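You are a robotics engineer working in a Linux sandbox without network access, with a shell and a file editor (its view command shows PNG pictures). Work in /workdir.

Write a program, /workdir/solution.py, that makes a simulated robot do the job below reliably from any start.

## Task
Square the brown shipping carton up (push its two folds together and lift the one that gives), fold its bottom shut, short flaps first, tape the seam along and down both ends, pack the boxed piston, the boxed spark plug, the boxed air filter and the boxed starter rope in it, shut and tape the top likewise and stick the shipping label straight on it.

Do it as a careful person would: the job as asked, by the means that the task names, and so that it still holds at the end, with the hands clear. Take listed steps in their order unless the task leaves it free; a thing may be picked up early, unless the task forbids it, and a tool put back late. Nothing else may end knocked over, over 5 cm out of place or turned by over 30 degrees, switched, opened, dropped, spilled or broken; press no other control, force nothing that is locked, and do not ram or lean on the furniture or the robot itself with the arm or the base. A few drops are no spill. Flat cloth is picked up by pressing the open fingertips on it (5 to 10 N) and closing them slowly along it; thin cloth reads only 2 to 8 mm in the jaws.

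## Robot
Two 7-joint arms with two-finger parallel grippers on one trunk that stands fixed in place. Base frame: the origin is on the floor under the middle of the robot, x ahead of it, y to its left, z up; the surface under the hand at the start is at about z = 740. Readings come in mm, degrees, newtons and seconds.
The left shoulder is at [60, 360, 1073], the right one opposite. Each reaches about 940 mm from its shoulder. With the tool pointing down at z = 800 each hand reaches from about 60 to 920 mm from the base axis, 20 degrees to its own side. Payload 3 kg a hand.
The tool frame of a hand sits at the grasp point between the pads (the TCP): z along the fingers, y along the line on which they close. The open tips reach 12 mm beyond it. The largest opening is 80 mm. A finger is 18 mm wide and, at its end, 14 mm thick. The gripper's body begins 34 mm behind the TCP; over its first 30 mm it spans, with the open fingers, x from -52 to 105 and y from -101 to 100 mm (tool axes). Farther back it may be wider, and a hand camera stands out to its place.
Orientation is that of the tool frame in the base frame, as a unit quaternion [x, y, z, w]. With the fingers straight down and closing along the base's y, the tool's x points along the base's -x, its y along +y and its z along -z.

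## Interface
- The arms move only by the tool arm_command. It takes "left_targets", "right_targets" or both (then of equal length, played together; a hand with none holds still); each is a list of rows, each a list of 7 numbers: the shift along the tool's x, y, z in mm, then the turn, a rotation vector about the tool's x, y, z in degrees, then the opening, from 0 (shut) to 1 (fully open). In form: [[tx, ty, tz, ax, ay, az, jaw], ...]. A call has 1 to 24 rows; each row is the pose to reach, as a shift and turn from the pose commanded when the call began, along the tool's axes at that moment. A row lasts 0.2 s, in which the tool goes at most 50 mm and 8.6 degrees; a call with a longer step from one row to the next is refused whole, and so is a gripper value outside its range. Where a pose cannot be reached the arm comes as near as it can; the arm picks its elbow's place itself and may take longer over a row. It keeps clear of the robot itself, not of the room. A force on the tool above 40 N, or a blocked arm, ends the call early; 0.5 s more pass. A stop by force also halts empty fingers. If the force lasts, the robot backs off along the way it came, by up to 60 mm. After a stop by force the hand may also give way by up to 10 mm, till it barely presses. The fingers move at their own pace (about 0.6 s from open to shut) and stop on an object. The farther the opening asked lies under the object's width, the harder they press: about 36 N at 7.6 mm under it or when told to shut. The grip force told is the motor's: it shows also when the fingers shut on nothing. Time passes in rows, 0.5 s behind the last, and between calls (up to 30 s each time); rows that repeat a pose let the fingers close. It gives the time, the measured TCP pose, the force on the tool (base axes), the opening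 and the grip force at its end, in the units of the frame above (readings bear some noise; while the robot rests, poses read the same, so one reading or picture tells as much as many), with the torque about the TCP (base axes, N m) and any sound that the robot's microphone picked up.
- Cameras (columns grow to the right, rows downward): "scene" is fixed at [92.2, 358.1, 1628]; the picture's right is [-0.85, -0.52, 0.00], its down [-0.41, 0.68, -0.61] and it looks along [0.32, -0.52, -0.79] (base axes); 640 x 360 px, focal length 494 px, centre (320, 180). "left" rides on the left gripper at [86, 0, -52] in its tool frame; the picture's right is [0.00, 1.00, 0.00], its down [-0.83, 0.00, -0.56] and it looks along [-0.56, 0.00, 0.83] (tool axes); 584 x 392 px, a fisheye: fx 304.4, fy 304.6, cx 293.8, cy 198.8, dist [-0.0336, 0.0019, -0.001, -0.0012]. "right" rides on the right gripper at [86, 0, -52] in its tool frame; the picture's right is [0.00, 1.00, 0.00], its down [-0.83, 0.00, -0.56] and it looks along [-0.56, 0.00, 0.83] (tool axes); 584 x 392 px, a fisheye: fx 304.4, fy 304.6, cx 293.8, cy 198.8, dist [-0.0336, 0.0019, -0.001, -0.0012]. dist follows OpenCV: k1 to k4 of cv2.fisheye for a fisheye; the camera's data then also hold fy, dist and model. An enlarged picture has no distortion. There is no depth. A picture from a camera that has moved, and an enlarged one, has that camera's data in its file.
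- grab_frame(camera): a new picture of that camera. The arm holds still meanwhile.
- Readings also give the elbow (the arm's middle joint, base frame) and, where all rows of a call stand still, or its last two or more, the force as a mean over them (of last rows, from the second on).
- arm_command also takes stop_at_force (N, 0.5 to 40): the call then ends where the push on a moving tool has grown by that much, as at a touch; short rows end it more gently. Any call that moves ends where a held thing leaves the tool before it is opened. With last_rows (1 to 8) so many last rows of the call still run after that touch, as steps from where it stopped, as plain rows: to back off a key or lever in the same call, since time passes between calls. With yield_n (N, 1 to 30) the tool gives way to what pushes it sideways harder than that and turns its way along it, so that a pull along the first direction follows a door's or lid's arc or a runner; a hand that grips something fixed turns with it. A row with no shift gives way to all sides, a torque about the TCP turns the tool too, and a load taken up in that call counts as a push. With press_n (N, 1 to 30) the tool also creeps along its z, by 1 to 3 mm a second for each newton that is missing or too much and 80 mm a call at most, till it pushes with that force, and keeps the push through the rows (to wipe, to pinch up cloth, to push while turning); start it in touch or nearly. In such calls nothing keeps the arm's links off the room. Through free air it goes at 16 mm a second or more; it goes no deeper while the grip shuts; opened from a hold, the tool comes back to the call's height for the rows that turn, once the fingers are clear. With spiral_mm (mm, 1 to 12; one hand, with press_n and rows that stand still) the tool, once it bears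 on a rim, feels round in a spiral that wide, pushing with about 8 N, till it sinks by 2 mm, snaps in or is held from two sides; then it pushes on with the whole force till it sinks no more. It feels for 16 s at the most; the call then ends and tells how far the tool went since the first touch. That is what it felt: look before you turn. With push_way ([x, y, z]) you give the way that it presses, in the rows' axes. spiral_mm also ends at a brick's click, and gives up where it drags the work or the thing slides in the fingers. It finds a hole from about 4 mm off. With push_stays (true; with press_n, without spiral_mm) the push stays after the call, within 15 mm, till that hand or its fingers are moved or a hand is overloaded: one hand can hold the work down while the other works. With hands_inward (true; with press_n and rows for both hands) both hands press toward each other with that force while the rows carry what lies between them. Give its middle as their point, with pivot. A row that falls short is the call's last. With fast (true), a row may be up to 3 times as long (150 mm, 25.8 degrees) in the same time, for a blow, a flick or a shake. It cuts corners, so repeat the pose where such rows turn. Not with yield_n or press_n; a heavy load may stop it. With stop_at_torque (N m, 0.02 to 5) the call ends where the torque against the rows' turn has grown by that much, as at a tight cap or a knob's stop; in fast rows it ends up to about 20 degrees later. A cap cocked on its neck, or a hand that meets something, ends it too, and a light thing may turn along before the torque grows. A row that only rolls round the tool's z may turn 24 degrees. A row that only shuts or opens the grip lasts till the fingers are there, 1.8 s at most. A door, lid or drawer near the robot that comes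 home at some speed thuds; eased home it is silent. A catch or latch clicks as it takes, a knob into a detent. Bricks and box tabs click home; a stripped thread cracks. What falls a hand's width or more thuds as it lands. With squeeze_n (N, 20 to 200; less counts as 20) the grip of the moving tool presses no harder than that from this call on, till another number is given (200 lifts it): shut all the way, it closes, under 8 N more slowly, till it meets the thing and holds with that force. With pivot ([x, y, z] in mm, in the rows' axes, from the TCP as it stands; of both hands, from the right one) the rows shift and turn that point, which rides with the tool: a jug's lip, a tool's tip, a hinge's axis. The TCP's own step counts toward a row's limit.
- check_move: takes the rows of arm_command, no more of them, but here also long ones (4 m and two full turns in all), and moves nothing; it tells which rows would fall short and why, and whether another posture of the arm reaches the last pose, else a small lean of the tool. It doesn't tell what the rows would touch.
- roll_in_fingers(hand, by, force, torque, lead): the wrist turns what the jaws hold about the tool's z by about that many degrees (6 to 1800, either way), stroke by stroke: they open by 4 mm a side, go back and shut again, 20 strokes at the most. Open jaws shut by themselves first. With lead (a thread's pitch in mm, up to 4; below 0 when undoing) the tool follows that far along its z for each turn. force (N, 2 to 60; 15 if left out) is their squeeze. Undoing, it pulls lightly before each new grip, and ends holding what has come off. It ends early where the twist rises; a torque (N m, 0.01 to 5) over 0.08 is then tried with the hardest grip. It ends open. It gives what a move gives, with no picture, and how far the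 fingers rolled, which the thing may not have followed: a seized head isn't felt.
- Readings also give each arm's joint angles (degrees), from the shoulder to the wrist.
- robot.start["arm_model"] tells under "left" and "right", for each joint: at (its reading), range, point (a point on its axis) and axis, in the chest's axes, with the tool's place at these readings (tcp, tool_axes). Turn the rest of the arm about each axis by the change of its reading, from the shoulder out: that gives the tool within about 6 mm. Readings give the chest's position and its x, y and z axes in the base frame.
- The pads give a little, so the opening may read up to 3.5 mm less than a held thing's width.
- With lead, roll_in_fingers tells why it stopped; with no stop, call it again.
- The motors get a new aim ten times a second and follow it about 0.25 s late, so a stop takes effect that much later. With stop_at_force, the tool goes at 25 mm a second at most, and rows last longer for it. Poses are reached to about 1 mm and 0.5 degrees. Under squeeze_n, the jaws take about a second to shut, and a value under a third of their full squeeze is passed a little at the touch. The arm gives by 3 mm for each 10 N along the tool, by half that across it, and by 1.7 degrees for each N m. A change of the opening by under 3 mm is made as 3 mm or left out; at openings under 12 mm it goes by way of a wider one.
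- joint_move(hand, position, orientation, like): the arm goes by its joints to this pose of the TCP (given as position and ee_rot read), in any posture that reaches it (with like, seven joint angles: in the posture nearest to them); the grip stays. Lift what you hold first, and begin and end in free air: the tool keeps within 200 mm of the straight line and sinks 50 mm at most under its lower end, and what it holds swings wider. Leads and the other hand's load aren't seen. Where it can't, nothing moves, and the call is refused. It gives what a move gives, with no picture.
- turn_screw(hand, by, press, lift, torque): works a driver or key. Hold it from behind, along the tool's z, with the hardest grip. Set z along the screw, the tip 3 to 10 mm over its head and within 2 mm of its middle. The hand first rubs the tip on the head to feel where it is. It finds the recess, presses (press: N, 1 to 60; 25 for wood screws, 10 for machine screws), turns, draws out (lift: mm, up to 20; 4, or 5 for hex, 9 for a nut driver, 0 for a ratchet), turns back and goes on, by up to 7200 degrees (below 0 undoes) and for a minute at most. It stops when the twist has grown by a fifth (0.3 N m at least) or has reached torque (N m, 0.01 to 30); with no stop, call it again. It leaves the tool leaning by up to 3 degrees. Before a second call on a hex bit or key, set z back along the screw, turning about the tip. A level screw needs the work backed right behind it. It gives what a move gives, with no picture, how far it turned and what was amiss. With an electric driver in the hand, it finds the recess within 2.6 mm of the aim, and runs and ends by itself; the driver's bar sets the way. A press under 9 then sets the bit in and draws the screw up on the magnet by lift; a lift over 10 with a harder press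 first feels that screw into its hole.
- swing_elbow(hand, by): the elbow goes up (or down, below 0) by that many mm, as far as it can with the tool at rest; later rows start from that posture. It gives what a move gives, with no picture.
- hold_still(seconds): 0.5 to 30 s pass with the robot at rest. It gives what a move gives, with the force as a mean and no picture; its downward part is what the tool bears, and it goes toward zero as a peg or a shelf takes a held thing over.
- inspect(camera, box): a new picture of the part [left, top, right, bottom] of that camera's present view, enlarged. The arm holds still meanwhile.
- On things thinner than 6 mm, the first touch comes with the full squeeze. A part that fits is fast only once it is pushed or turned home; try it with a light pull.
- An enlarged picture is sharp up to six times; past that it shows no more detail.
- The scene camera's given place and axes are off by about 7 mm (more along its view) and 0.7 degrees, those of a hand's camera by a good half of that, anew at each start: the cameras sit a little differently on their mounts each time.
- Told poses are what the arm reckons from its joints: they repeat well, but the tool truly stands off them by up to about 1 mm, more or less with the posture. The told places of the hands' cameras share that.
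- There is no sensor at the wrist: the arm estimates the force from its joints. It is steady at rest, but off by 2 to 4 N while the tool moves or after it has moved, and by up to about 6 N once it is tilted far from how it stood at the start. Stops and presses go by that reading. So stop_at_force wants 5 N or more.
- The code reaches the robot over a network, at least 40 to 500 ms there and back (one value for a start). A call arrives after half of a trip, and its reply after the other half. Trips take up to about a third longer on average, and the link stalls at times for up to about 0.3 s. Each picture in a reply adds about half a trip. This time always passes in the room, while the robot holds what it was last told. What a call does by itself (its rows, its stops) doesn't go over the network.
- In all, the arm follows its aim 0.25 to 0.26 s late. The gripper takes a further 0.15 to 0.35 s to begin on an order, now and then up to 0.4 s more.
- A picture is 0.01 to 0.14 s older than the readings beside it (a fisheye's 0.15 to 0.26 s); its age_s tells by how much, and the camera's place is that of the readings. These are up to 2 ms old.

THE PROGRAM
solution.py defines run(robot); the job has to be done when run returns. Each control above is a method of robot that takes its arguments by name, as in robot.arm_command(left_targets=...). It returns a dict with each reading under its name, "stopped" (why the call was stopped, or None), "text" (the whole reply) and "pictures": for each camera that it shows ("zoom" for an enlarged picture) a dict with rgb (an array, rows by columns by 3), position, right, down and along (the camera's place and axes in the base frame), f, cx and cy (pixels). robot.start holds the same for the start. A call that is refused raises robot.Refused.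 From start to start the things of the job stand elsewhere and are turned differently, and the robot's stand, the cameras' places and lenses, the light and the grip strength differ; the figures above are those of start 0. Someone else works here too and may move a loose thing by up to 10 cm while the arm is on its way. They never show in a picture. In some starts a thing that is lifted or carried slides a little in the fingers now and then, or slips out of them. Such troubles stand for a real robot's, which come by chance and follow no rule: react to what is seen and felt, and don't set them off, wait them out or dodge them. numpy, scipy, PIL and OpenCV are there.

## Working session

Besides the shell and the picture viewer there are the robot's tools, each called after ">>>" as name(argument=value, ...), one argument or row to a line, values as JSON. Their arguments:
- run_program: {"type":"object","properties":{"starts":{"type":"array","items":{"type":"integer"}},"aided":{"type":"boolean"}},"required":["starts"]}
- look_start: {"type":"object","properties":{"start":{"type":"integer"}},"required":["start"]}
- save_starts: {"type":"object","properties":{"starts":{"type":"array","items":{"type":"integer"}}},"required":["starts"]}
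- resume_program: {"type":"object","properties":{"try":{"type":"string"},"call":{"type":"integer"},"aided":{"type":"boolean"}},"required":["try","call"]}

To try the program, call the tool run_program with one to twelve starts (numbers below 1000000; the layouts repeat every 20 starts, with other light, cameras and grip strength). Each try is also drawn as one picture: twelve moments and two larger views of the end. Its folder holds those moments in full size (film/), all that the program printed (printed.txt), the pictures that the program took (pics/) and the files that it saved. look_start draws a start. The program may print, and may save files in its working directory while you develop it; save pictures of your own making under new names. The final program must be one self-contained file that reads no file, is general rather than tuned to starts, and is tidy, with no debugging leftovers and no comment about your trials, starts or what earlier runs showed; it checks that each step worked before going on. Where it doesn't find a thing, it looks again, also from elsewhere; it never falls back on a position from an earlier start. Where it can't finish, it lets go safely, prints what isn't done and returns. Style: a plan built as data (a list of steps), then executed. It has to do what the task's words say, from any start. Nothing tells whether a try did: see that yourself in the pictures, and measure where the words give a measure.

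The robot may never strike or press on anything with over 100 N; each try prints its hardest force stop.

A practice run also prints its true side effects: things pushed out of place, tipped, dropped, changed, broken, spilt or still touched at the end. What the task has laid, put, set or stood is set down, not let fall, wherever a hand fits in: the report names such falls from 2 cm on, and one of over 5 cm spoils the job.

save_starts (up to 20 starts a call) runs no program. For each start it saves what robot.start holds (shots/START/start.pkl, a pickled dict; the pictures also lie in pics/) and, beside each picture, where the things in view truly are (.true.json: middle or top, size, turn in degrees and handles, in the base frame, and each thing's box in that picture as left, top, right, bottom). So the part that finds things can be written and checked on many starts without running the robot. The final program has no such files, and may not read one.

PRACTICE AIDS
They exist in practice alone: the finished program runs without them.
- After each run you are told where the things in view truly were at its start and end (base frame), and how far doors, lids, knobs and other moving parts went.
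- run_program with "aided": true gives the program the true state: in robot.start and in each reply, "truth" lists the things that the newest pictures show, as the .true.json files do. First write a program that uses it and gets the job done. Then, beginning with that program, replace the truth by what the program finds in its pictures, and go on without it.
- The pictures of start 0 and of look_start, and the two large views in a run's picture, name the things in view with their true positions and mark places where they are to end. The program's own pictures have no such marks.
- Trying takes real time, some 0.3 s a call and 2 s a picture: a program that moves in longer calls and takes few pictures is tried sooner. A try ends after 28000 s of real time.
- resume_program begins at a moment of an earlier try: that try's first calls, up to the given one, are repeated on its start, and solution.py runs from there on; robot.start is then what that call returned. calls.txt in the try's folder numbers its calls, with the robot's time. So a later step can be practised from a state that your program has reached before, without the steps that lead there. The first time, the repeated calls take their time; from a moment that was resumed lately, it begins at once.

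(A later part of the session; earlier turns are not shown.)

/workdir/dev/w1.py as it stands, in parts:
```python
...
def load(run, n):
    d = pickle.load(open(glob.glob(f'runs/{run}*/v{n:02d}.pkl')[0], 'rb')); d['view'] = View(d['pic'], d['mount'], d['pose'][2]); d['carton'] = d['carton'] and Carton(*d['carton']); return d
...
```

>>> resume_program(
  try="058_start218",
  call=133,
  aided=true,
)

```text
start 218: the program ran to its end; ended at 392 s after 52 calls; force stops 0; side effects: parcel back bottom is still touched; parcel front bottom is still touched; parcel gun is still touched; picture: runs/060_start218/film.png
truly, at the start (base frame, mm): brown shipping carton middle [547.0, -132.0, 742.0], turned -78.0 degrees; boxed piston middle [510.0, 48.0, 768.0], turned 49.0 degrees; brown shipping carton inside top [504.0, -141.0, 828.0], turned -78.0 degrees; boxed spark plug middle [432.0, 210.0, 753.0], turned 66.0 degrees; boxed air filter middle [686.0, 247.0, 757.0], turned 5.0 degrees; boxed starter rope middle [636.0, 109.0, 755.0], turned -129.0 degrees; shipping label middle [752.0, 130.0, 815.0], turned -95.0 degrees; brown shipping carton back wall middle [582.0, -298.0, 752.0], turned to 178.0 degrees (shut 90.0, open 0.0); brown shipping carton back bottom flap middle [491.0, -317.0, 752.0], turned to 0.0 degrees (shut 90.0, open 0.0); brown shipping carton back top flap middle [674.0, -278.0, 752.0], turned to 0.0 degrees (shut 90.0, open 0.0); label feeder middle [778.0, 127.0, 777.0], turned -95.0 degrees; red tape gun middle [594.0, -506.0, 769.0], turned 2.0 degrees; brown shipping carton front bottom flap middle [455.0, -151.0, 742.0], turned to 0.0 degrees (shut 90.0, open 0.0); brown shipping carton left wall middle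 [540.0, -97.0, 749.0], turned to 2.0 degrees (shut 90.0, open 0.0); brown shipping carton front top flap middle [639.0, -112.0, 742.0], turned to 0.0 degrees (shut 90.0, open 0.0); brown shipping carton left bottom flap middle [452.0, -116.0, 749.0], turned to 0.0 degrees (shut 90.0, open 0.0)
truly, at the end (base frame, mm): brown shipping carton middle [435.0, -140.0, 876.0], turned -115.0 degrees; boxed piston middle [517.0, 67.0, 768.0], turned 73.0 degrees; boxed spark plug middle [432.0, 210.0, 753.0], turned 66.0 degrees; boxed air filter middle [686.0, 247.0, 757.0], turned 5.0 degrees; boxed starter rope middle [636.0, 109.0, 755.0], turned -129.0 degrees; shipping label middle [752.0, 130.0, 815.0], turned -95.0 degrees; brown shipping carton right bottom flap middle [481.0, -252.0, 923.0], turned to 90.0 degrees (shut 90.0, open 0.0); red tape gun middle [595.0, 2.0, 1020.0], turned -27.0 degrees; brown shipping carton back bottom flap middle [551.0, -201.0, 927.0], turned to 90.3 degrees (shut 90.0, open 0.0); brown shipping carton front bottom flap middle [475.0, -159.0, 927.0], turned to 90.3 degrees (shut 90.0, open 0.0); brown shipping carton back wall middle [590.0, -219.0, 876.0], turned to 92.2 degrees (shut 90.0, open 0.0); brown shipping carton left bottom flap middle [544.0, -108.0, 923.0], turned to 90.0 degrees (shut 90.0, open 0.0); brown shipping carton left wall middle [564.0, -69.0, 876.0], turned to 87.8 degrees (shut 90.0, open 0.0); brown shipping carton back top flap middle [590.0, -219.0, 783.0], turned to 1.0 degrees (shut 90.0, open 0.0); brown shipping carton front top flap middle [436.0, -141.0, 783.0], turned to 0.8 degrees (shut 90.0, open 0.0); brown shipping carton left top flap middle [564.0, -69.0, 787.0], turned to 0.0 degrees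 (shut 90.0, open 0.0)
truly, parts that move: brown shipping carton back wall turns from 90 (shut) to 0 (open) degrees: 178 at the start, 45 to 178 on the way, 92.2 at the end; brown shipping carton back bottom flap turns from 90 (shut) to 0 (open) degrees: 0 at the start, -1.3 to 90.3 on the way, 90.3 at the end; brown shipping carton back top flap turns from 90 (shut) to 0 (open) degrees: 0 at the start, -3.3 to 6.7 on the way, 1 at the end; brown shipping carton front bottom flap turns from 90 (shut) to 0 (open) degrees: 0 at the start, -1.5 to 90.3 on the way, 90.3 at the end; brown shipping carton left wall turns from 90 (shut) to 0 (open) degrees: 2 at the start, 2 to 135 on the way, 87.8 at the end; brown shipping carton front top flap turns from 90 (shut) to 0 (open) degrees: 0 at the start, -2.7 to 4.6 on the way, 0.8 at the end; brown shipping carton left bottom flap turns from 90 (shut) to 0 (open) degrees: 0 at the start, -0.2 to 152.2 on the way, 90 at the end; brown shipping carton left top flap turns from 90 (shut) to 0 (open) degrees: 0 at the start, 0 to 0 on the way, 0 at the end
CRASH tape the bottom
```

```bash
cd /workdir && grep -v 'roll_tape+\|ready+' runs/060_start218/log.txt | cut -c1-150 | head -60
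```

```text
== 7 tape the bottom [0s] #0 real 0
   v01 carton .23,.95/.31,1.00 [ 509.4 -178.6] 245.0 err [0.9 2.4] 0.0 skew -3 [80. 97. 45. 43.] |  -115 90 bb=44 fb=44 lb=89 lw=88 rb=89 2s
   v02 gun .75,1.00 [ 557.9 -524.5] 1.9 err [ 0.4 -0.3] -0.1 0s
   jm right [  63.  -62.  -66.  132.  -63.   63. -159.]
  . #8 grasp+3 | r z839 d[-0.1  0.2 -0.2] F[ 1.   1.  -0.4] w46.0
   v03 gun .71,1.00 [ 555.3 -530. ] 1.6 err [-2.2 -5.8] -0.4 0s
  . #11 grasp+7 | r z799 d[0.4 0.2 0.3] F[ 1.5  2.5 -1.4] w46.0
  . #12 grasp+8 | r z769 d[ 0.1 -0.  -0.2] F[1.6 2.3 0.5] w46.0
  . #13 grasp+10 | r z769 d[ 0.1 -0.1 -0.1] F[1.2 2.5 0.5] w22.0 g23 T[-31. -15.  -1.]
  . #14 grasp+12 | r z788 d[ 0.1  0.1 -0.5] F[ 2.1  0.6 -6.2] w22.0 g23 T[-13.  31.  -8.]
  . #15 take_gun+6 | r z829 d[-0.4  0.3 -0.2] F[ 0.   1.5 -6.4] w22.0 g23 T[-18.   7.  -8.]
  . #16 take_gun+7 | r z1270 d[ 0.2 -0.  -0.4] F[ 0.6  0.9 -6.1] w22.0 g23 T[-28.  12.   2.]
   MOVED red tape gun [ 594. -506.  769.] [593.0, -506.0, 1269.0] 2.0 0
   gun in hand (array([35.4, 17.4, -0.7]), 2.0, 0)
   jm right [-34.  44.  90.  88.  20. 100. -94.]
  . #19 hold_shut+6 | r z1047 d[ 0.1 -0.3 -0.3] F[-0.8  2.6 -7.2] w21.8 g23 T[12. -2.  9.]
  . #21 hold_shut+9 | l z1029 d[ 0.8 -0.4 -0.8] F[-0.8  1.4  0. ] w80.0 | r z1048 d[-0.2  0.   0. ] F[-1.7  2.4 -8.6] w21.8 g23 T[15.  3. -2.]
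  . #23 hold_shut+11 | l z951 d[ 0.  -0.7  5.7] F[-1.   1.   7.3] w26.6 | r z1047 d[-0.  -0.1 -0.1] F[-2.4  2.6 -8.1] w21.8 g23 T[ 7. -5. -1.]
  . #24 hold_shut+12 | l z942 d[ 1.  -1.2 10.9] F[-1.2  2.2 17.1] w26.4 | r z1048 d[-0.2  0.   0. ] F[-2.4  2.6 -8.1] w21.8 g23 T[ 7. -6. -1.]
   MOVED red tape gun [ 593. -506. 1269.] [597.0, 12.0, 1012.0] 155.0 91
   gun in hand (array([35.5, 17.9, -0.8]), 155.0, 91)
   PRY -141 F-1.1 byT 0.0 w21.8 g23.0 left -2.4
   PRY -137 F0.3 byT 1.7 w21.8 g23.3 left -2.3
   PRY -133 F2.6 byT 3.9 w22.0 g22.6 left -2.4
   PRY up F1.9 byT 4.1 w22.0 g22.8 left -2.3
   > #32 heard: rip
   PRY -129 F2.7 byT 4.8 w22.0 g23.2 left -2.2
   PRY -125 F1.8 byT 5.6 w22.4 g23.8 left -1.8
   PRY up F2.5 byT 4.9 w22.4 g22.6 left -1.4
   PRY -121 F5.4 byT 4.6 w22.8 g22.8 left -1.8
   PRY -117 F3.4 byT 5.9 w23.2 g23.1 left -1.7
   PRY up F3.1 byT 4.9 w23.2 g23.5 left -0.8
   PRY -113 F3.7 byT 6.3 w23.8 g22.8 left -1.2
   PRY -109 F4.7 byT 5.6 w24.0 g23.5 left -1.1
   PRY up F2.9 byT 5.3 w24.4 g23.2 left -0.7
   PRY -105 F3.6 byT 6.3 w24.6 g22.6 left -1.0
   PRY -101 F3.1 byT 6.2 w25.2 g23.6 left -1.1
   PRY up F3.7 byT 6.0 w25.2 g22.9 left -0.2
   MOVED red tape gun [ 597.   12. 1012.] [576.0, -34.0, 1028.0] 54.0 87
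   gun [33.3 23.3 -0.2]
   PRY -115 F0.4 byT 2.5 w24.4 g22.7 left -0.7
   PRY -125 F-0.8 byT 2.4 w22.8 g22.9 left -1.0
   PRY -135 F-0.5 byT 1.7 w22.0 g22.9 left -0.7
   PRY -150 F0.8 byT -0.8 w22.0 g22.9 left -0.5
Traceback (most recent call last):
  File "solution.py", line 1626, in run
    try: ok = carry_out(job, step)
              ~~~~~~~~~^^^^^^^^^^^
  File "solution.py", line 1497, in carry_out
    succeeds(job, step.name, step.action)
    ~~~~~~~~^^^^^^^^^^^^^^^^^^^^^^^^^^^^^
  File "solution.py", line 1601, in succeeds
    return _succeeds(job, name, traced)
  File "solution.py", line 1486, in succeeds
    deed(job)
    ~~~~^^^^^
  File "solution.py", line 1599, in traced
    try: deed(job)
         ~~~~^^^^^
  File "solution.py", line 1385, in tape
```

```bash
cd /workdir; python3 - <<'EOF'
import pickle, numpy as np
from PIL import Image
M = Image.new('RGB', (584 * 3, 392 * 2))
for j, r in enumerate(('218', '207')):
    for i, v in enumerate((19, 20, 21)):
        d = pickle.load(open(f'runs/058_start{r}/v{v}.pkl', 'rb')); M.paste(Image.fromarray(d['pic']['rgb']), (584 * i, 392 * j))
M.save('tmp/a.png')
EOF
grep -n 'taped\|shut_carton' runs/057*/log.txt | cut -c1-150
```

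```text
170:   v20 shut_carton .29,.96 [ 520.2 -169. ] 244.9 err [ 1.5 -1.5] -1.1 skew 1 [ 88. 109.  44.  43.] |  -114 90 bb=90 fb=90 lb=90 lw=88 rb=90 rw=88 
377:   v40 shut_carton .27,.93 [ 505.7 -204.6] 242.1  skew 1 [ 94. 104.  45.  41.] | bt=90 ft=90 lt=90 lw=89 rt=90 rw=89 0s
395:   v42 shut_carton .33,.84 [ 505.8 -205.1] 242.4 err [2.3 0.4] 1.4 skew 1 [ 94. 104.  45.  41.] |  -119 90 bt=90 ft=90 lt=90 lw=89 rt=90 0s
408:   v43 shut_carton .33,.84 [ 504.8 -203.9] 241.1 err [1.3 1.6] 0.1 skew 0 [ 94. 104.  45.  41.] |  -119 90 bt=90 ft=90 lt=90 lw=89 rt=90 0s
```

View /workdir/tmp/a.png

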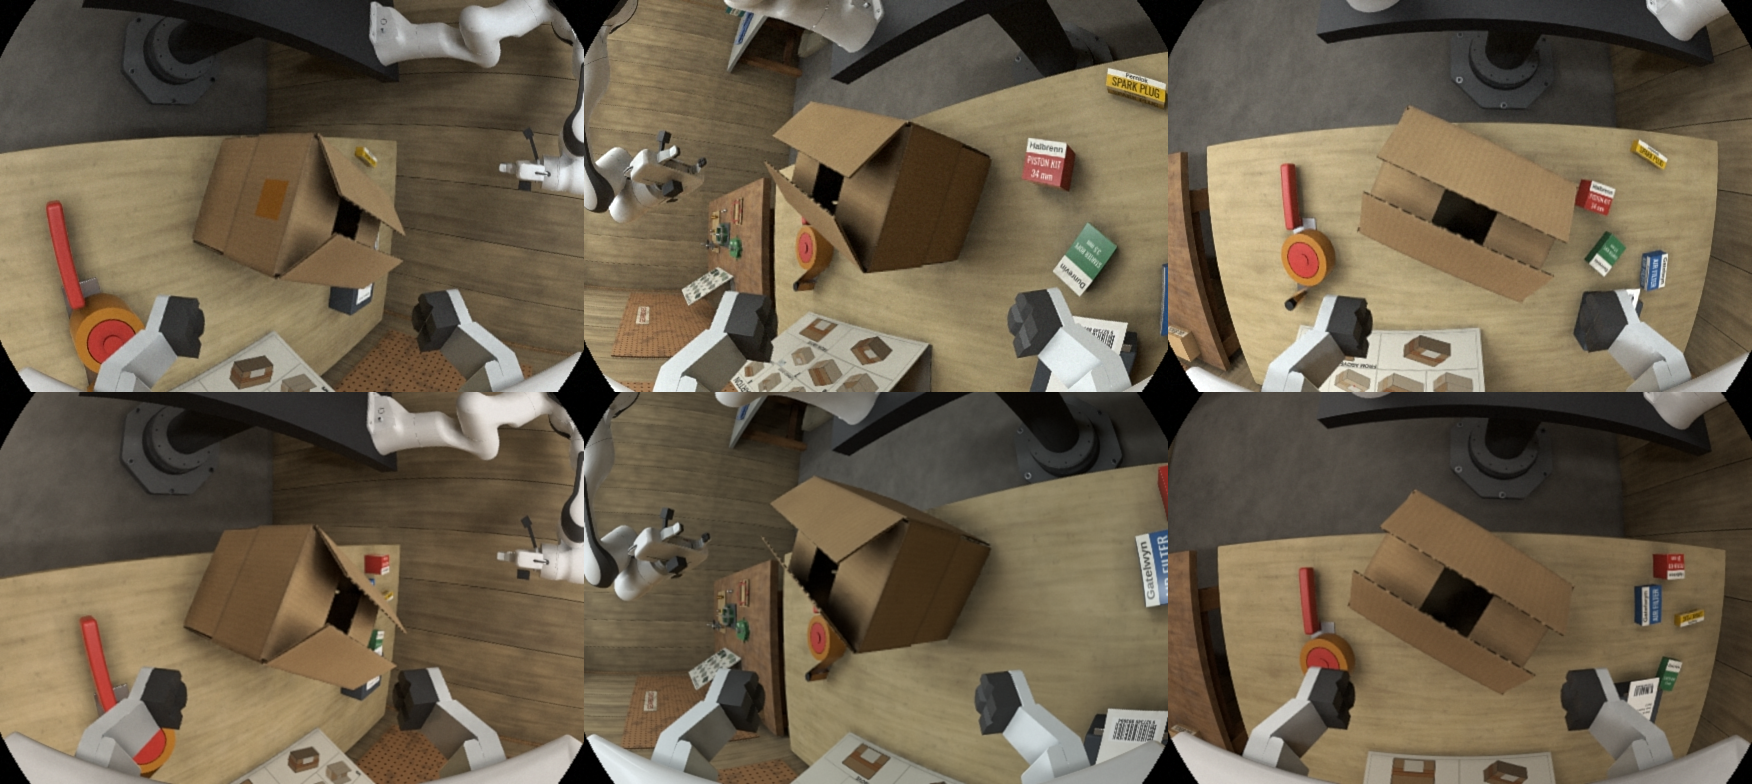

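```bash
cd /workdir && wc -l src/*.py && cat src/core.py
```

```text
  384 src/core.py
  116 src/dbg.py
   45 src/eyes_truth.py
  142 src/find.py
   53 src/plan.py
  638 src/skills.py
  290 src/view.py
 1668 total
"""Erects a shipping carton, packs it, tapes it shut and labels it. Lengths in mm, angles in degrees."""
from collections import namedtuple
from functools import partial
from itertools import combinations, product, zip_longest

import cv2
import numpy as np
from scipy.optimize import differential_evolution, least_squares
from scipy.spatial.distance import cdist
from scipy.spatial.transform import Rotation

# ---------------------------------------------------------------- geometry

X, Y, Z = np.eye(3)
SIDES = ('left', 'right')
TABLE = 740.0
TIP, TIP_X, TIP_Y = 12.4, 8.7, 13.5     # a fingertip's reach past the TCP, half width and thickness


class Trouble(Exception):
    """Something did not go as planned."""


def require(condition, complaint):
    if not condition:
        raise Trouble(complaint)


def vec(*values):
    return np.array(values, float)


def unit(v):
    return v / np.linalg.norm(v)


def sin(angle):
    return np.sin(np.radians(angle))


def cos(angle):
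    return np.cos(np.radians(angle))


def heading(yaw):
    return vec(cos(yaw), sin(yaw), 0)


def yaw_of(v):
    return np.degrees(np.arctan2(v[1], v[0]))


def wrap(angle, period=360):
    return (angle + period / 2) % period - period / 2


def level(p, z):
    return vec(p[0], p[1], z)


def turn(axis, angle):
    return Rotation.from_rotvec(unit(axis) * np.radians(angle)).as_matrix()


def tool_axes(along, camera):
    """Orientation with the fingers along one direction and the camera's side toward another."""
    z = unit(along)
    x = unit(camera - z * (camera @ z))
    return np.column_stack([x, np.cross(z, x), z])


class Pose(namedtuple('Pose', 'p R jaw')):
    """Place, orientation and opening of a hand."""

    def by(self, shift):
        return self._replace(p=self.p + shift)

    def at(self, z):
        return self._replace(p=level(self.p, z))

    def opened(self, jaw):
        return self._replace(jaw=jaw)

    def gap(self, other):
        return np.linalg.norm(other.p - self.p), np.degrees(Rotation.from_matrix(self.R.T @ other.R).magnitude())

    def toward(self, other, steps):
        twist = Rotation.from_matrix(self.R.T @ other.R).as_rotvec()
        return [Pose(self.p + k * (other.p - self.p), self.R @ Rotation.from_rotvec(k * twist).as_matrix(), other.jaw)
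                for k in np.arange(1, steps + 1) / steps]


class Thing(namedtuple('Thing', 'c yaw size lean', defaults=[0])):
    """A box: its middle, the heading of its length, its size, and how far it leans about that length."""

    @property
    def axes(self):
        return turn(Z, self.yaw) @ turn(X, self.lean)

    def part(self, offset, size):
        return Thing(self.c + self.axes @ offset, self.yaw, size)

    def points(self):
        return self.c + grid(*[(-side / 2, side / 2, int(side / 25 + 2)) for side in self.size]) @ self.axes.T

    def distances(self, points):
        """How far the points are from the box, below 0 for those inside."""
        beyond = abs((points - self.c) @ self.axes) - self.size / 2
        return np.linalg.norm(np.maximum(beyond, 0), axis=-1) + np.minimum(beyond.max(-1), 0)


def clearance(things, points):
    return min(thing.distances(points).min() for thing in things)


def grid(*spans):
    return np.stack(np.meshgrid(*[np.linspace(*span) for span in spans]), -1).reshape(-1, len(spans))


def hand_points(pose):
    """Points on the parts of a hand that come near things: fingers, body, the block and the camera."""
    fingers = [grid((-TIP_X, TIP_X, 3), (k * pose.jaw / 2, k * (pose.jaw / 2 + TIP_Y), 2), (-30, TIP, 4)) for k in (-1, 1)]
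    parts = [grid((-20, 20, 3), (-100, 100, 21), (-100, -35, 3)), grid((-52, -28, 2), (-16, 16, 3), (-82, -46, 2)),
             grid((78, 100, 2), (-13, 13, 2), (-48, -48, 1)), grid((115, 115, 1), (-13, 13, 2), (-90, -64, 2))]
    return pose.p + np.vstack(fingers + parts) @ pose.R.T


def steps_between(a, b, mm, degrees):
    length, angle = a.gap(b)
    return int(np.ceil(max(1, length / mm, angle / degrees)))


def on_wall(point, normal, back, tilt, jaw):
    """Both fingertips set edge-on against a wall, the hand coming from `back` and leaning off the wall by tilt."""
    R = tool_axes(-back * cos(tilt) - normal * sin(tilt), normal * cos(tilt) - back * sin(tilt))
    return Pose(point - R @ vec(TIP_X * np.clip((tilt - 90) / 5, -1, 1), 0, TIP), R, jaw)


# ---------------------------------------------------------------- the things of the job

LENGTH, WIDTH, WALL, FLAP, BOARD = 240.0, 170.0, 102.0, 85.0, 3.5       # the carton, between its hinges
ON_FLAPS, UPRIGHT = TABLE + FLAP + WALL / 2, TABLE + 1 + WALL / 2       # heights of its walls' middle
BOXES = {'piston': (vec(52, 52, 56), 353, .08), 'spark plug': (vec(86, 26, 26), 281, .25),      # size, hue, least strength of that hue
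         'air filter': (vec(80, 54, 34), 135, .12), 'starter rope': (vec(75, 50, 30), 214, .08)}
LABEL, FEEDER, LEAFLET = vec(76, 114, 0), vec(120, 118, 75), vec(420, 4, 296)
HUB, ROLLER, HANDLE_WIDTH = vec(73, 28.5, 0), vec(177, -32, 0), 21.0      # of the tape gun, from the place where it is gripped


class Carton(namedtuple('Carton', 'c yaw skew flaps', defaults=[0, ()])):
    """The middle of the carton's walls, the heading of its length (toward the right hand), how far it is out of square,
    and the angles of those upper flaps that have been folded: right short, left short, near long, far long."""

    @property
    def along(self):
        return heading(self.yaw)

    @property
    def across(self):
        return heading(self.yaw + 90)

    @property
    def top(self):
        return self.c + (WALL / 2 + BOARD) * Z

    @property
    def box(self):
        """The room that it takes with its flaps standing."""
        return Thing(level(self.c, TABLE + (WALL + FLAP) / 2), self.yaw, vec(LENGTH + 2 * BOARD, WIDTH + 2 * BOARD, WALL + FLAP))

    def outward(self, point):
        """The way off the end wall for a point beyond it, else nothing."""
        along = (point - self.c) @ self.along
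        return self.along * np.sign(along) * (abs(along) > LENGTH / 2)


# ---------------------------------------------------------------- arms

HIGH = 1130.0                           # a hand at this height clears all that is on the table
SHOULDER = {'left': vec(60, 360, 1073), 'right': vec(60, -360, 1073)}
PARKED = {'left': Pose(vec(430, 300, HIGH), tool_axes(-Z, -X), 80), 'right': Pose(vec(430, -520, HIGH), tool_axes(-Z, -X), 80)}
HAND_RODS = [(vec(0, 0, -245), vec(0, 0, -125), 50, 3), (vec(0, -72, -68), vec(0, 72, -68), 34, 4), (vec(-40, 0, -64), vec(96, 0, -64), 24, 3)]


def at_ease(side, point, z):
    """The nearest point at this height that the arm reaches with ease."""
    reach = level(point - SHOULDER[side], 0)
    return level(SHOULDER[side] + unit(reach) * np.clip(np.linalg.norm(reach), 380, 570 - .6 * max(0, z - 1150)), z)


class Arm:
    """Kinematics of one arm for many postures at once; foretells how it follows a path."""

    def __init__(self, start, side):
        model, chest = start['arm_model'][side], vec(*start['chest position'])
        self.at = vec(*model['at'])
        self.low, self.high = np.array(model['range'], float).T
        self.points = np.array(model['point']) + chest
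        self.axes = np.array([unit(vec(*axis)) for axis in model['axis']])
        self.tcp, self.R = vec(*model['tcp']) + chest, np.array(model['tool_axes']).T
        self.forearm = (self.points[4] - self.points[3]) @ self.axes[4]
        self.load = []                  # rods (from, to, radius, balls) of what the hand carries, in its frame
        self.obstacles = []             # tall things on the table

    def forward(self, Q):
        R, shift, points, axes = np.tile(np.eye(3), (len(Q), 1, 1)), 0, [], []
        for i in range(7):
            points.append(R @ self.points[i] + shift)
            axes.append(R @ self.axes[i])
            R = R @ Rotation.from_rotvec(np.radians(Q[:, i:i + 1] - self.at[i]) * self.axes[i]).as_matrix()
            shift = points[-1] - R @ self.points[i]
        return R @ self.tcp + shift, R @ self.R, np.stack(points, 1), np.stack(axes, 1)

    def step(self, Q, pose, damping=1e-5):
        p, R, points, axes = self.forward(Q)
        error = np.c_[(pose.p - p) / 1000, Rotation.from_matrix(pose.R @ R.transpose(0, 2, 1)).as_rotvec()]
        J = np.concatenate([np.cross(axes, p[:, None] - points) / 1000, axes], 2)
        change = np.degrees(J @ np.linalg.solve(J.transpose(0, 2, 1) @ J + damping * np.eye(6), error[..., None]))[..., 0]
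        size = abs(change).max(1)
        return Q + change * np.minimum(1, 25 / (size + 1e-9))[:, None], size

    def balls(self, Q):
        """The links and the load as balls: (posture, ball, [x, y, z, radius])."""
        p, R, points, axes = self.forward(Q)
        rods = [(points[:, 1], points[:, 2], 68, 5), (points[:, 3] - 40 * axes[:, 3], points[:, 3] + 40 * axes[:, 3], 60, 2),
                (points[:, 4] - self.forearm * axes[:, 4], points[:, 4], 60, 7),
                (points[:, 4] - 45 * axes[:, 5], points[:, 4] + 45 * axes[:, 5], 55, 2)]
        rods += [(p + R @ a, p + R @ b, radius, n) for a, b, radius, n in HAND_RODS + self.load]
        return np.stack([np.c_[a + k * (b - a), np.full(len(Q), radius)] for a, b, radius, n in rods for k in np.linspace(0, 1, n)], 1)

    def comfort(self, Q, other):
        """Margin to joint ends, wrist singularity, table, side wall, mast, obstacles and the other arm's balls."""
        balls = self.balls(Q)
        centres, radii = balls[..., :3], balls[0, :, 3]
        elbow, wrist = centres[:, 5:7].mean(1), centres[:, 14:16]
        margins = [np.minimum(Q - self.low, self.high - Q).min(1), Q[:, 5] - 3, (elbow[:, 2] - 1020) / 4,
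                   (480 - elbow[:, 1]) / 3, (wrist[..., 2].min(1) - 820) / 2,
                   (np.hypot(centres[..., 0], centres[..., 1]) - radii - 60).min(1) / 3]
        margins += [(thing.distances(centres) - radii).min(1) / 2 + 8 for thing in self.obstacles]
        if other is not None:
            apart = cdist(centres.reshape(-1, 3), other[:, :3]).reshape(len(Q), len(radii), -1) - radii[:, None] - other[:, 3]
            margins.append(apart.min((1, 2)) / 2)
        return np.min(margins, 0)

    def follow(self, Q, path, others):
        """Postures at the path's poses, with the least and the mean comfort on the way."""
        trace, margins = [Q], [self.comfort(Q, others[0])]
        for a, b, before, after in zip(path, path[1:], others, others[1:]):
            n = steps_between(a, b, 25, 6)
            for k, pose in enumerate(a.toward(b, n), 1):
                Q, size = self.step(Q, pose)
                Q, rest = self.step(Q, pose)
                other = None if before is None or after is None else before + (after - before) * k / n
                margins.append(np.min([self.comfort(Q, other), 45 - 1.2 * size, 40 - 10 * rest], 0))
            trace.append(Q)
        return np.stack(trace, 1), np.min(margins, 0), np.mean(margins, 0)

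    def best_posture(self, path, now, others):
        Q = np.random.default_rng(0).uniform([-70, -20, -70, 70, -130, 10, -190], [70, 50, 70, 160, 130, 150, 100], (120, 7))
        for i in range(30):
            Q, size = self.step(Q, path[0], 1e-2 if i < 15 else 1e-5)
            Q = np.clip(Q, self.low, self.high)
        Q = Q[size < .1]
        if not len(Q):
            return None, -99
        traces, least, mean = self.follow(Q, path, others)
        best = np.argmax(np.minimum(least, 22) + .05 * mean - .015 * abs(Q[:, 2]) - .015 * abs(Q - now).max(1))
        return traces[best], least[best]


class Hands:
    """Moves the hands along poses given in the base frame."""

    def __init__(self, robot):
        self.robot, self.reply, self.heard = robot, robot.start, []
        self.arms = {side: Arm(robot.start, side) for side in SIDES}
        self.aim = {side: self.pose(side) for side in SIDES}

    def pose(self, side):
        R = Rotation.from_quat(self.reply[side + '_ee_rot']).as_matrix()
        return Pose(vec(*self.reply[side + '_position']), R, self.reply[side + '_gripper_width'])

    def force(self, side):
        return vec(*self.reply[side + '_wrist_force'])

    def wrench(self, side):
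        return np.array([self.reply[side + '_wrist_force'], self.reply[side + '_torque']])

    def joints(self, side):
        return vec(*self.reply[side + '_joint angles'])

    def adopt(self, side):
        self.aim[side] = self.pose(side).opened(self.aim[side].jaw)

    def trim(self, *sides):
        """In free air: takes up the small drift between where the hands were sent and where they are."""
        for side in sides:
            self.aim[side] = self.aim[side]._replace(p=self.pose(side).p)

    def move(self, speed=45, spin=8, touch=None, loose=False, **paths):
        """Plays the hands' paths together, at most `speed` mm and `spin` degrees a row.

        With `touch` (N) the move ends at a contact and tells so. With `loose` it goes on where
        something leaves the fingers. Any other stop is Trouble.
        """
        sides = list(paths)
        rows, last = [], [self.aim[side] for side in sides]
        for poses in zip(*paths.values()):
            n = max(steps_between(a, b, speed, spin) for a, b in zip(last, poses))
            rows += zip(*(a.toward(b, n) for a, b in zip(last, poses)))
            last = poses
        while rows:
            starts = [self.aim[side] for side in sides]
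            n = next((i for i, row in enumerate(rows[:24]) if any(a.gap(b)[1] > 150 for a, b in zip(starts, row))), 24)
            call, rows = rows[:n], rows[n:]
            args = {'stop_at_force': touch} if touch else {}
            for side, start, poses in zip(sides, starts, zip(*call)):
                args[side + '_targets'] = [np.r_[start.R.T @ (q.p - start.p), Rotation.from_matrix(start.R.T @ q.R).as_rotvec(degrees=True),
                                                 np.clip(q.jaw / 80, 0, 1)].tolist() for q in poses]
                self.aim[side] = poses[-1]
            self.reply = self.robot.arm_command(**args)
            self.heard += [line for line in self.reply['text'].splitlines() if 'heard' in line]
            why = self.reply['stopped'] or ('out of reach' if 'out of reach' in self.reply['text'] else None)
            if why:
                for side in sides:
                    self.adopt(side)
                if touch and 'as much as was asked' in why:
                    return True
                if not (loose and 'left the tool' in why):
                    raise Trouble(why)
                rest = [call[-1]] + rows
                return self.move(speed, spin, touch, loose, **dict(zip(sides, zip(*rest))))
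        return False

    def go(self, side, *path, **options):
        return self.move(**{side: path}, **options)

    def both(self, *pairs, **options):
        return self.move(**dict(zip(SIDES, zip(*pairs))), **options)

    def shift(self, side, by, **options):
        return self.go(side, self.aim[side].by(by), **options)

    def set_jaw(self, side, jaw, rows=4):
        self.go(side, *[self.aim[side].opened(jaw)] * rows, loose=True)

    def swing(self, side, pose, posture):
        """Goes to the pose by the joints; tells whether the arm found a way."""
        try:
            self.reply = self.robot.joint_move(hand=side, position=pose.p.tolist(), like=posture.tolist(),
                                               orientation=Rotation.from_matrix(pose.R).as_quat().tolist())
        except self.robot.Refused:
            return False
        self.aim[side] = pose.opened(self.aim[side].jaw)
        if self.reply['stopped']:
            self.adopt(side)
            raise Trouble(self.reply['stopped'])
        return True

    def ready(self, side, path, partner=None):
        """Brings a raised hand to the path's first pose, in a posture from which the arm can follow the rest.

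        `partner` gives the other arm's postures along the path, if that moves too. Returns this arm's.
        """
        other = SIDES[side == 'left']
        arm, now = self.arms[side], self.joints(side)
        standing = self.arms[other].balls(self.joints(other)[None])[0]
        others = [standing] * len(path) if partner is None else list(self.arms[other].balls(partner))
        traces, least, _ = arm.follow(now[None], [self.aim[side], *path], [standing, *others])
        trace, direct = traces[0, 1:], least[0]
        if direct < 14:
            better, margin = arm.best_posture(path, now, others)
            if max(direct, margin) < 0:
                raise Trouble(f'the {side} arm has no posture for this')
            if margin > direct + 3:
                if self.swing(side, path[0], better[0]):
                    trace = better
                elif direct < 3:
                    via = PARKED[side].at(max(HIGH, path[0].p[2]))
                    if not (self.swing(side, via, arm.at) and self.swing(side, path[0], better[0])):
                        raise Trouble(f'the {side} arm finds no way there')
                    trace = better
        if abs(self.aim[side].jaw - path[0].jaw) > 1 or max(self.aim[side].gap(path[0])) > 2:
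            self.go(side, path[0])
        return trace
```

```bash
cd /workdir && cat src/plan.py && cat src/dbg.py && cat src/mk
```

```text
# ---------------------------------------------------------------- the plan

Step = namedtuple('Step', 'name action check')
ATTEMPTS = 3


def shutting(end, z):
    flaps = ('first short', 'second short', 'first long', 'second long')
    return [Step(f'fold the {flap} {end} flap', partial(Job.fold, z=z, index=index), partial(Job.check_folded, z=z, index=index))
            for index, flap in enumerate(flaps)] + [Step(f'tape the {end}', partial(Job.tape, z=z), partial(Job.check_taped, z=z))]


PLAN = [
    Step('find the things', Job.survey, Job.check_found),
    Step('square the carton up', Job.square_up, Job.check_square),
    Step('stand the carton bottom up', Job.stand_up, partial(Job.check_standing, z=ON_FLAPS)),
    *shutting('bottom', ON_FLAPS),
    Step('turn the carton upright', Job.turn_upright, partial(Job.check_standing, z=UPRIGHT)),
    *[Step(f'pack the {name}', partial(Job.pack, name=name), partial(Job.check_packed, name=name)) for name in BOXES],
    *shutting('top', UPRIGHT),
    Step('lay the label on', Job.lay_label, Job.label_on_carton),
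    Step('press the label down', Job.press_label, Job.check_label),
    Step('clear the hands', Job.clear_hands, Job.check_clear),
]


def succeeds(job, name, deed):
    try:
        deed(job)
    except (Trouble, job.hands.robot.Refused) as trouble:
        print(f'Trying to {name}: {trouble}.')
        job.let_go()
        return False
    return True


def carry_out(job, step):
    """Tries the step till its check passes."""
    for _ in range(ATTEMPTS):
        succeeds(job, step.name, step.action)
        if succeeds(job, step.name, step.check):
            return True
    return False


def run(robot):
    job = Job(robot)
    for done, step in enumerate(PLAN):
        if not carry_out(job, step):
            print('Not done: ' + '; '.join(step.name for step in PLAN[done:]) + '.')
            return
    print('The carton is packed, taped and labelled.')


# ================================================================ development only
import sys, pickle, builtins, traceback, time, base64
from PIL import Image
np.set_printoptions(precision=1, suppress=True, linewidth=200)
_LOG = open('log.txt', 'w')
def log(*a): builtins.print(*a, file=_LOG, flush=True)
def print(*a): builtins.print(*a); log('PRINT', *a)
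def truth(rep):
    t = rep.get('truth')
    if isinstance(t, dict): t = t['things']
    return {x['name']: x for x in t or []}
def angles(T):
    c = T.get('brown shipping carton')
    return (f"{c['centre']} {c['yaw']:.0f} {c['tilt']} " if c else '') + ' '.join(sorted(''.join(w[0] for w in n.split()[3:]).rstrip('f') + f"={t['now']:.0f}" for n, t in T.items() if 'now' in t and n.split()[3:] not in (['back', 'wall'],) and (abs(t['now']) > 3.5)))
def true_carton(T):
    g = lambda n, k='centre': vec(*T['brown shipping carton' + n][k]) if 'brown shipping carton' + n in T else None
    pairs = [(g(' left wall'), g(' right wall')), (g(''), g(' back wall'))]
    cs = [(a + b) / 2 for a, b in pairs if a is not None and b is not None]
    t = T.get('brown shipping carton')
    return (np.mean(cs, 0), t['yaw']) if cs and t else None
class Spy:
    def __init__(s, robot):
        s._r = robot; s.start = dict(robot.start); s.Refused = robot.Refused; s.n = 0; s.T = {}; s.where = {}; s.t = 0
        if 'arm_model' not in s.start: s.start['arm_model'] = MODEL['arm_model']; s.start['chest position'] = MODEL['chest position']
    def __getattr__(s, k):
        f = getattr(s._r, k)
        def call(**kw):
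            try: r = f(**kw)
            except s.Refused as e: log('   REFUSED', k, str(e)[:150]); s.n += 1; raise
            s.n += 1; s.t = r.get('time', s.t)
            if k == 'grab_frame':
                s.T = truth(r)
                for n, t in s.T.items():
                    if 'centre' in t and (n == 'brown shipping carton' or 'carton' not in n):
                        if n in s.where and 'carton' not in n and np.linalg.norm(s.where[n] - t['centre']) > 12: log('   MOVED', n, s.where[n], t['centre'], t['yaw'], t.get('tilt'))
                        s.where[n] = vec(*t['centre'])
            if k == 'joint_move': log('   jm', kw['hand'], vec(*r[kw['hand'] + '_joint angles']).round())
            for l in r['text'].split('\n'):
                if l and (('heard' in l) or 'leant' in l or 'out of reach' in l): log(f'   > #{s.n}', l[:150])
            if r.get('stopped') and 'as much as' not in r['stopped']: log(f'   STOP #{s.n}', r['stopped'][:160])
            return r
        return call
_move = Hands.move
def move(self, *a, **k):
    try: return _move(self, *a, **k)
    finally:
        f = sys._getframe(1)
        while f.f_code.co_name in ('go', 'both', 'shift', 'set_jaw', 'move'): f = f.f_back
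        s = ''.join(f" | {side[0]} z{self.pose(side).p[2]:.0f} d{self.pose(side).p - self.aim[side].p} F{self.force(side)} w{self.pose(side).jaw}" + (f" g{self.reply[side + '_finger_force']:.0f} T{(self.wrench(side)[1] * 100).round()}" if self.aim[side].jaw == 0 else '') for side in SIDES if self.aim[side].p[2] < HIGH - 5 or self.aim[side].jaw == 0)
        if s: log(f"  . #{self.robot.n} {f.f_code.co_name}+{f.f_lineno - f.f_code.co_firstlineno}{s}")
Hands.move = move
_fit, FITS = fit, []
def fit(*a):
    f = _fit(*a); FITS.append(f); return f
_view, NV = Eyes.view, [0]
def view(self, side):
    v = _view(self, side); NV[0] += 1; job = JOB[0]
    pickle.dump(dict(pic=v.picture, T=self.robot.T, mount=self.mounts[side], pose=tuple(self.hands.pose(side)), step=STEP[0], carton=job.carton and tuple(job.carton)), open(f'v{NV[0]:02d}.pkl', 'wb'))
    return v
Eyes.view = view
def logged(name):
    f = globals()[name]
    def g(*a):
        t0 = time.process_time(); r = f(*a); T = JOB[0].hands.robot.T; err = ''
        key = {'find_gun': 'red tape gun', 'find_label': 'shipping label', 'find_box': 'boxed ' + str(a[0])}.get(name)
        if r and key in T:
            c = vec(*T[key]['centre']) + (turn(Z, T[key]['yaw']) @ vec(-37.1, -16.9, 0) if name == 'find_gun' else 0); err = f"err {(r.c - c)[:2]} {wrap(r.yaw - T[key]['yaw'], 90):.1f}"
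        if r and isinstance(r, Carton):
            t = true_carton(T); err = (f'err {(r.c - t[0])[:2]} {wrap(r.yaw - t[1], 90):.1f}' if t else '') + f' skew {r.skew:.0f} {vec(*r.flaps).round()} | {angles(T).split("]")[-1]}'
        log(f'   v{NV[0]:02d}', name[5:], *a[:name == 'find_box'], '/'.join(f'{x.edges:.2f},{x.paint:.2f}' for x in FITS).replace('0.', '.'), f'{r.c[:2]} {r.yaw:.1f}' if r else 'NONE', err, f'{time.process_time() - t0:.0f}s'); FITS.clear()
        return r
    globals()[name] = g
for _n in ('find_tube', 'find_carton', 'find_shut_carton', 'find_gun', 'find_box', 'find_label', 'find_leaflet'): logged(_n)
_tp = taped_parts
def taped_parts(*a): r = _tp(*a); log('   taped', {k: round(float(v), 2) for k, v in r.items()}); return r
def after(name, side):
    f = getattr(Job, name)
    def g(self, *a): r = f(self, *a); shot(self, side, f'{name}{NV[0]}'); T = self.hands.robot.T.get('red tape gun'); p = self.hands.pose('right'); log('   gun in hand', T and ((vec(*T['centre']) - p.p) @ p.R @ GUN_GRIP.T, T['yaw'], T['tilt'])); return r
    setattr(Job, name, g)
for _n in ('take_gun', 'hold_shut', 'roll_tape'): after(_n, 'right')
_succeeds = succeeds
def succeeds(job, name, deed):
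    def traced(job):
        try: deed(job)
        except Trouble: log('   @', [f'{f.name}' for f in traceback.extract_tb(sys.exc_info()[2])][1:]); raise
    return _succeeds(job, name, traced)
JOB, STEP = [None], ['']
def plain(x):
    if isinstance(x, dict): return {k: plain(v) for k, v in x.items()}
    if isinstance(x, (Thing, Carton, Pose)): return (type(x).__name__, tuple(x))
    return x
def rich(x):
    if isinstance(x, dict): return {k: rich(v) for k, v in x.items()}
    if isinstance(x, tuple): return globals()[x[0]](*x[1])
    return x
def shot(job, side, name):
    rep = job.hands.robot.grab_frame(camera=side); Image.fromarray(rep['pictures'][side]['rgb']).save(name + '.png')
    pickle.dump(dict(pic=rep['pictures'][side], T=truth(rep), mount=job.eyes.mounts.get(side), pose=side in SIDES and tuple(job.hands.pose(side)), carton=tuple(job.carton)), open(f'w_{name}.pkl', 'wb'))
def start_job(robot):
    job = JOB[0] = Job(Spy(robot))
    if STATE:
        st = rich(pickle.loads(base64.b64decode(STATE))); job.eyes.mounts = st.pop('mounts'); job.hands.aim = st.pop('aim'); job.__dict__.update(st)
        for arm in job.hands.arms.values(): arm.obstacles = [job.things['leaflet']]
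    return job
def run(robot):
    job = start_job(robot); t0 = time.time()
    for i, step in list(enumerate(PLAN))[FIRST:LAST]:
        STEP[0] = step.name; log(f'== {i} {step.name} [{job.hands.robot.t:.0f}s] #{job.hands.robot.n} real {time.time() - t0:.0f}')
        st = {k: v for k, v in job.__dict__.items() if k not in ('hands', 'eyes', 'sight')}
        pickle.dump((CALL0 + job.hands.robot.n, plain(dict(st, mounts=job.eyes.mounts, aim=job.hands.aim))), open(f's{i:02d}.pkl', 'wb'))
        try: ok = carry_out(job, step)
        except Exception: log(traceback.format_exc()[-900:]); builtins.print('CRASH', step.name); return
        if not ok: print('GAVE UP', step.name); return
    log('== end', f'[{job.hands.robot.t:.0f}s] real {time.time() - t0:.0f}'); builtins.print('done')
#!/usr/bin/env python3
"""src/mk [-f] [try first_step] [-l last_step] [-x extra.py]: builds solution.py (-f: final, without the development part)"""
import sys, os, pickle, base64, glob, py_compile
os.chdir('/workdir'); a = sys.argv[1:]
def opt(flag):
    if flag in a: i = a.index(flag); v = a[i + 1]; del a[i:i + 2]; return v
last, extra = opt('-l'), opt('-x')
s = '\n\n\n'.join(open(f'src/{f}.py').read().strip('\n') for f in ('core', 'view', 'find', 'skills', 'plan')) + '\n'
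if '-f' not in a:
    state, first, call = '', 0, 0
    if a:
        d = glob.glob(f'runs/{a[0]}*')[0]; first = int(a[1]); call, st = pickle.load(open(f'{d}/s{first:02d}.pkl', 'rb')); state = base64.b64encode(pickle.dumps(st)).decode()
        print('resume', os.path.basename(d), call)
    s += '\n' + open('dev/model.py').read() + f'\nSTATE, FIRST, LAST, CALL0 = {state!r}, {first}, {int(last) + 1 if last else None}, {call}\n' + open('src/dbg.py').read()
    if extra: s += '\n' + open(extra).read()
open('solution.py', 'w').write(s); py_compile.compile('solution.py', doraise=True); print('ok', s.count('\n'), 'lines')
```

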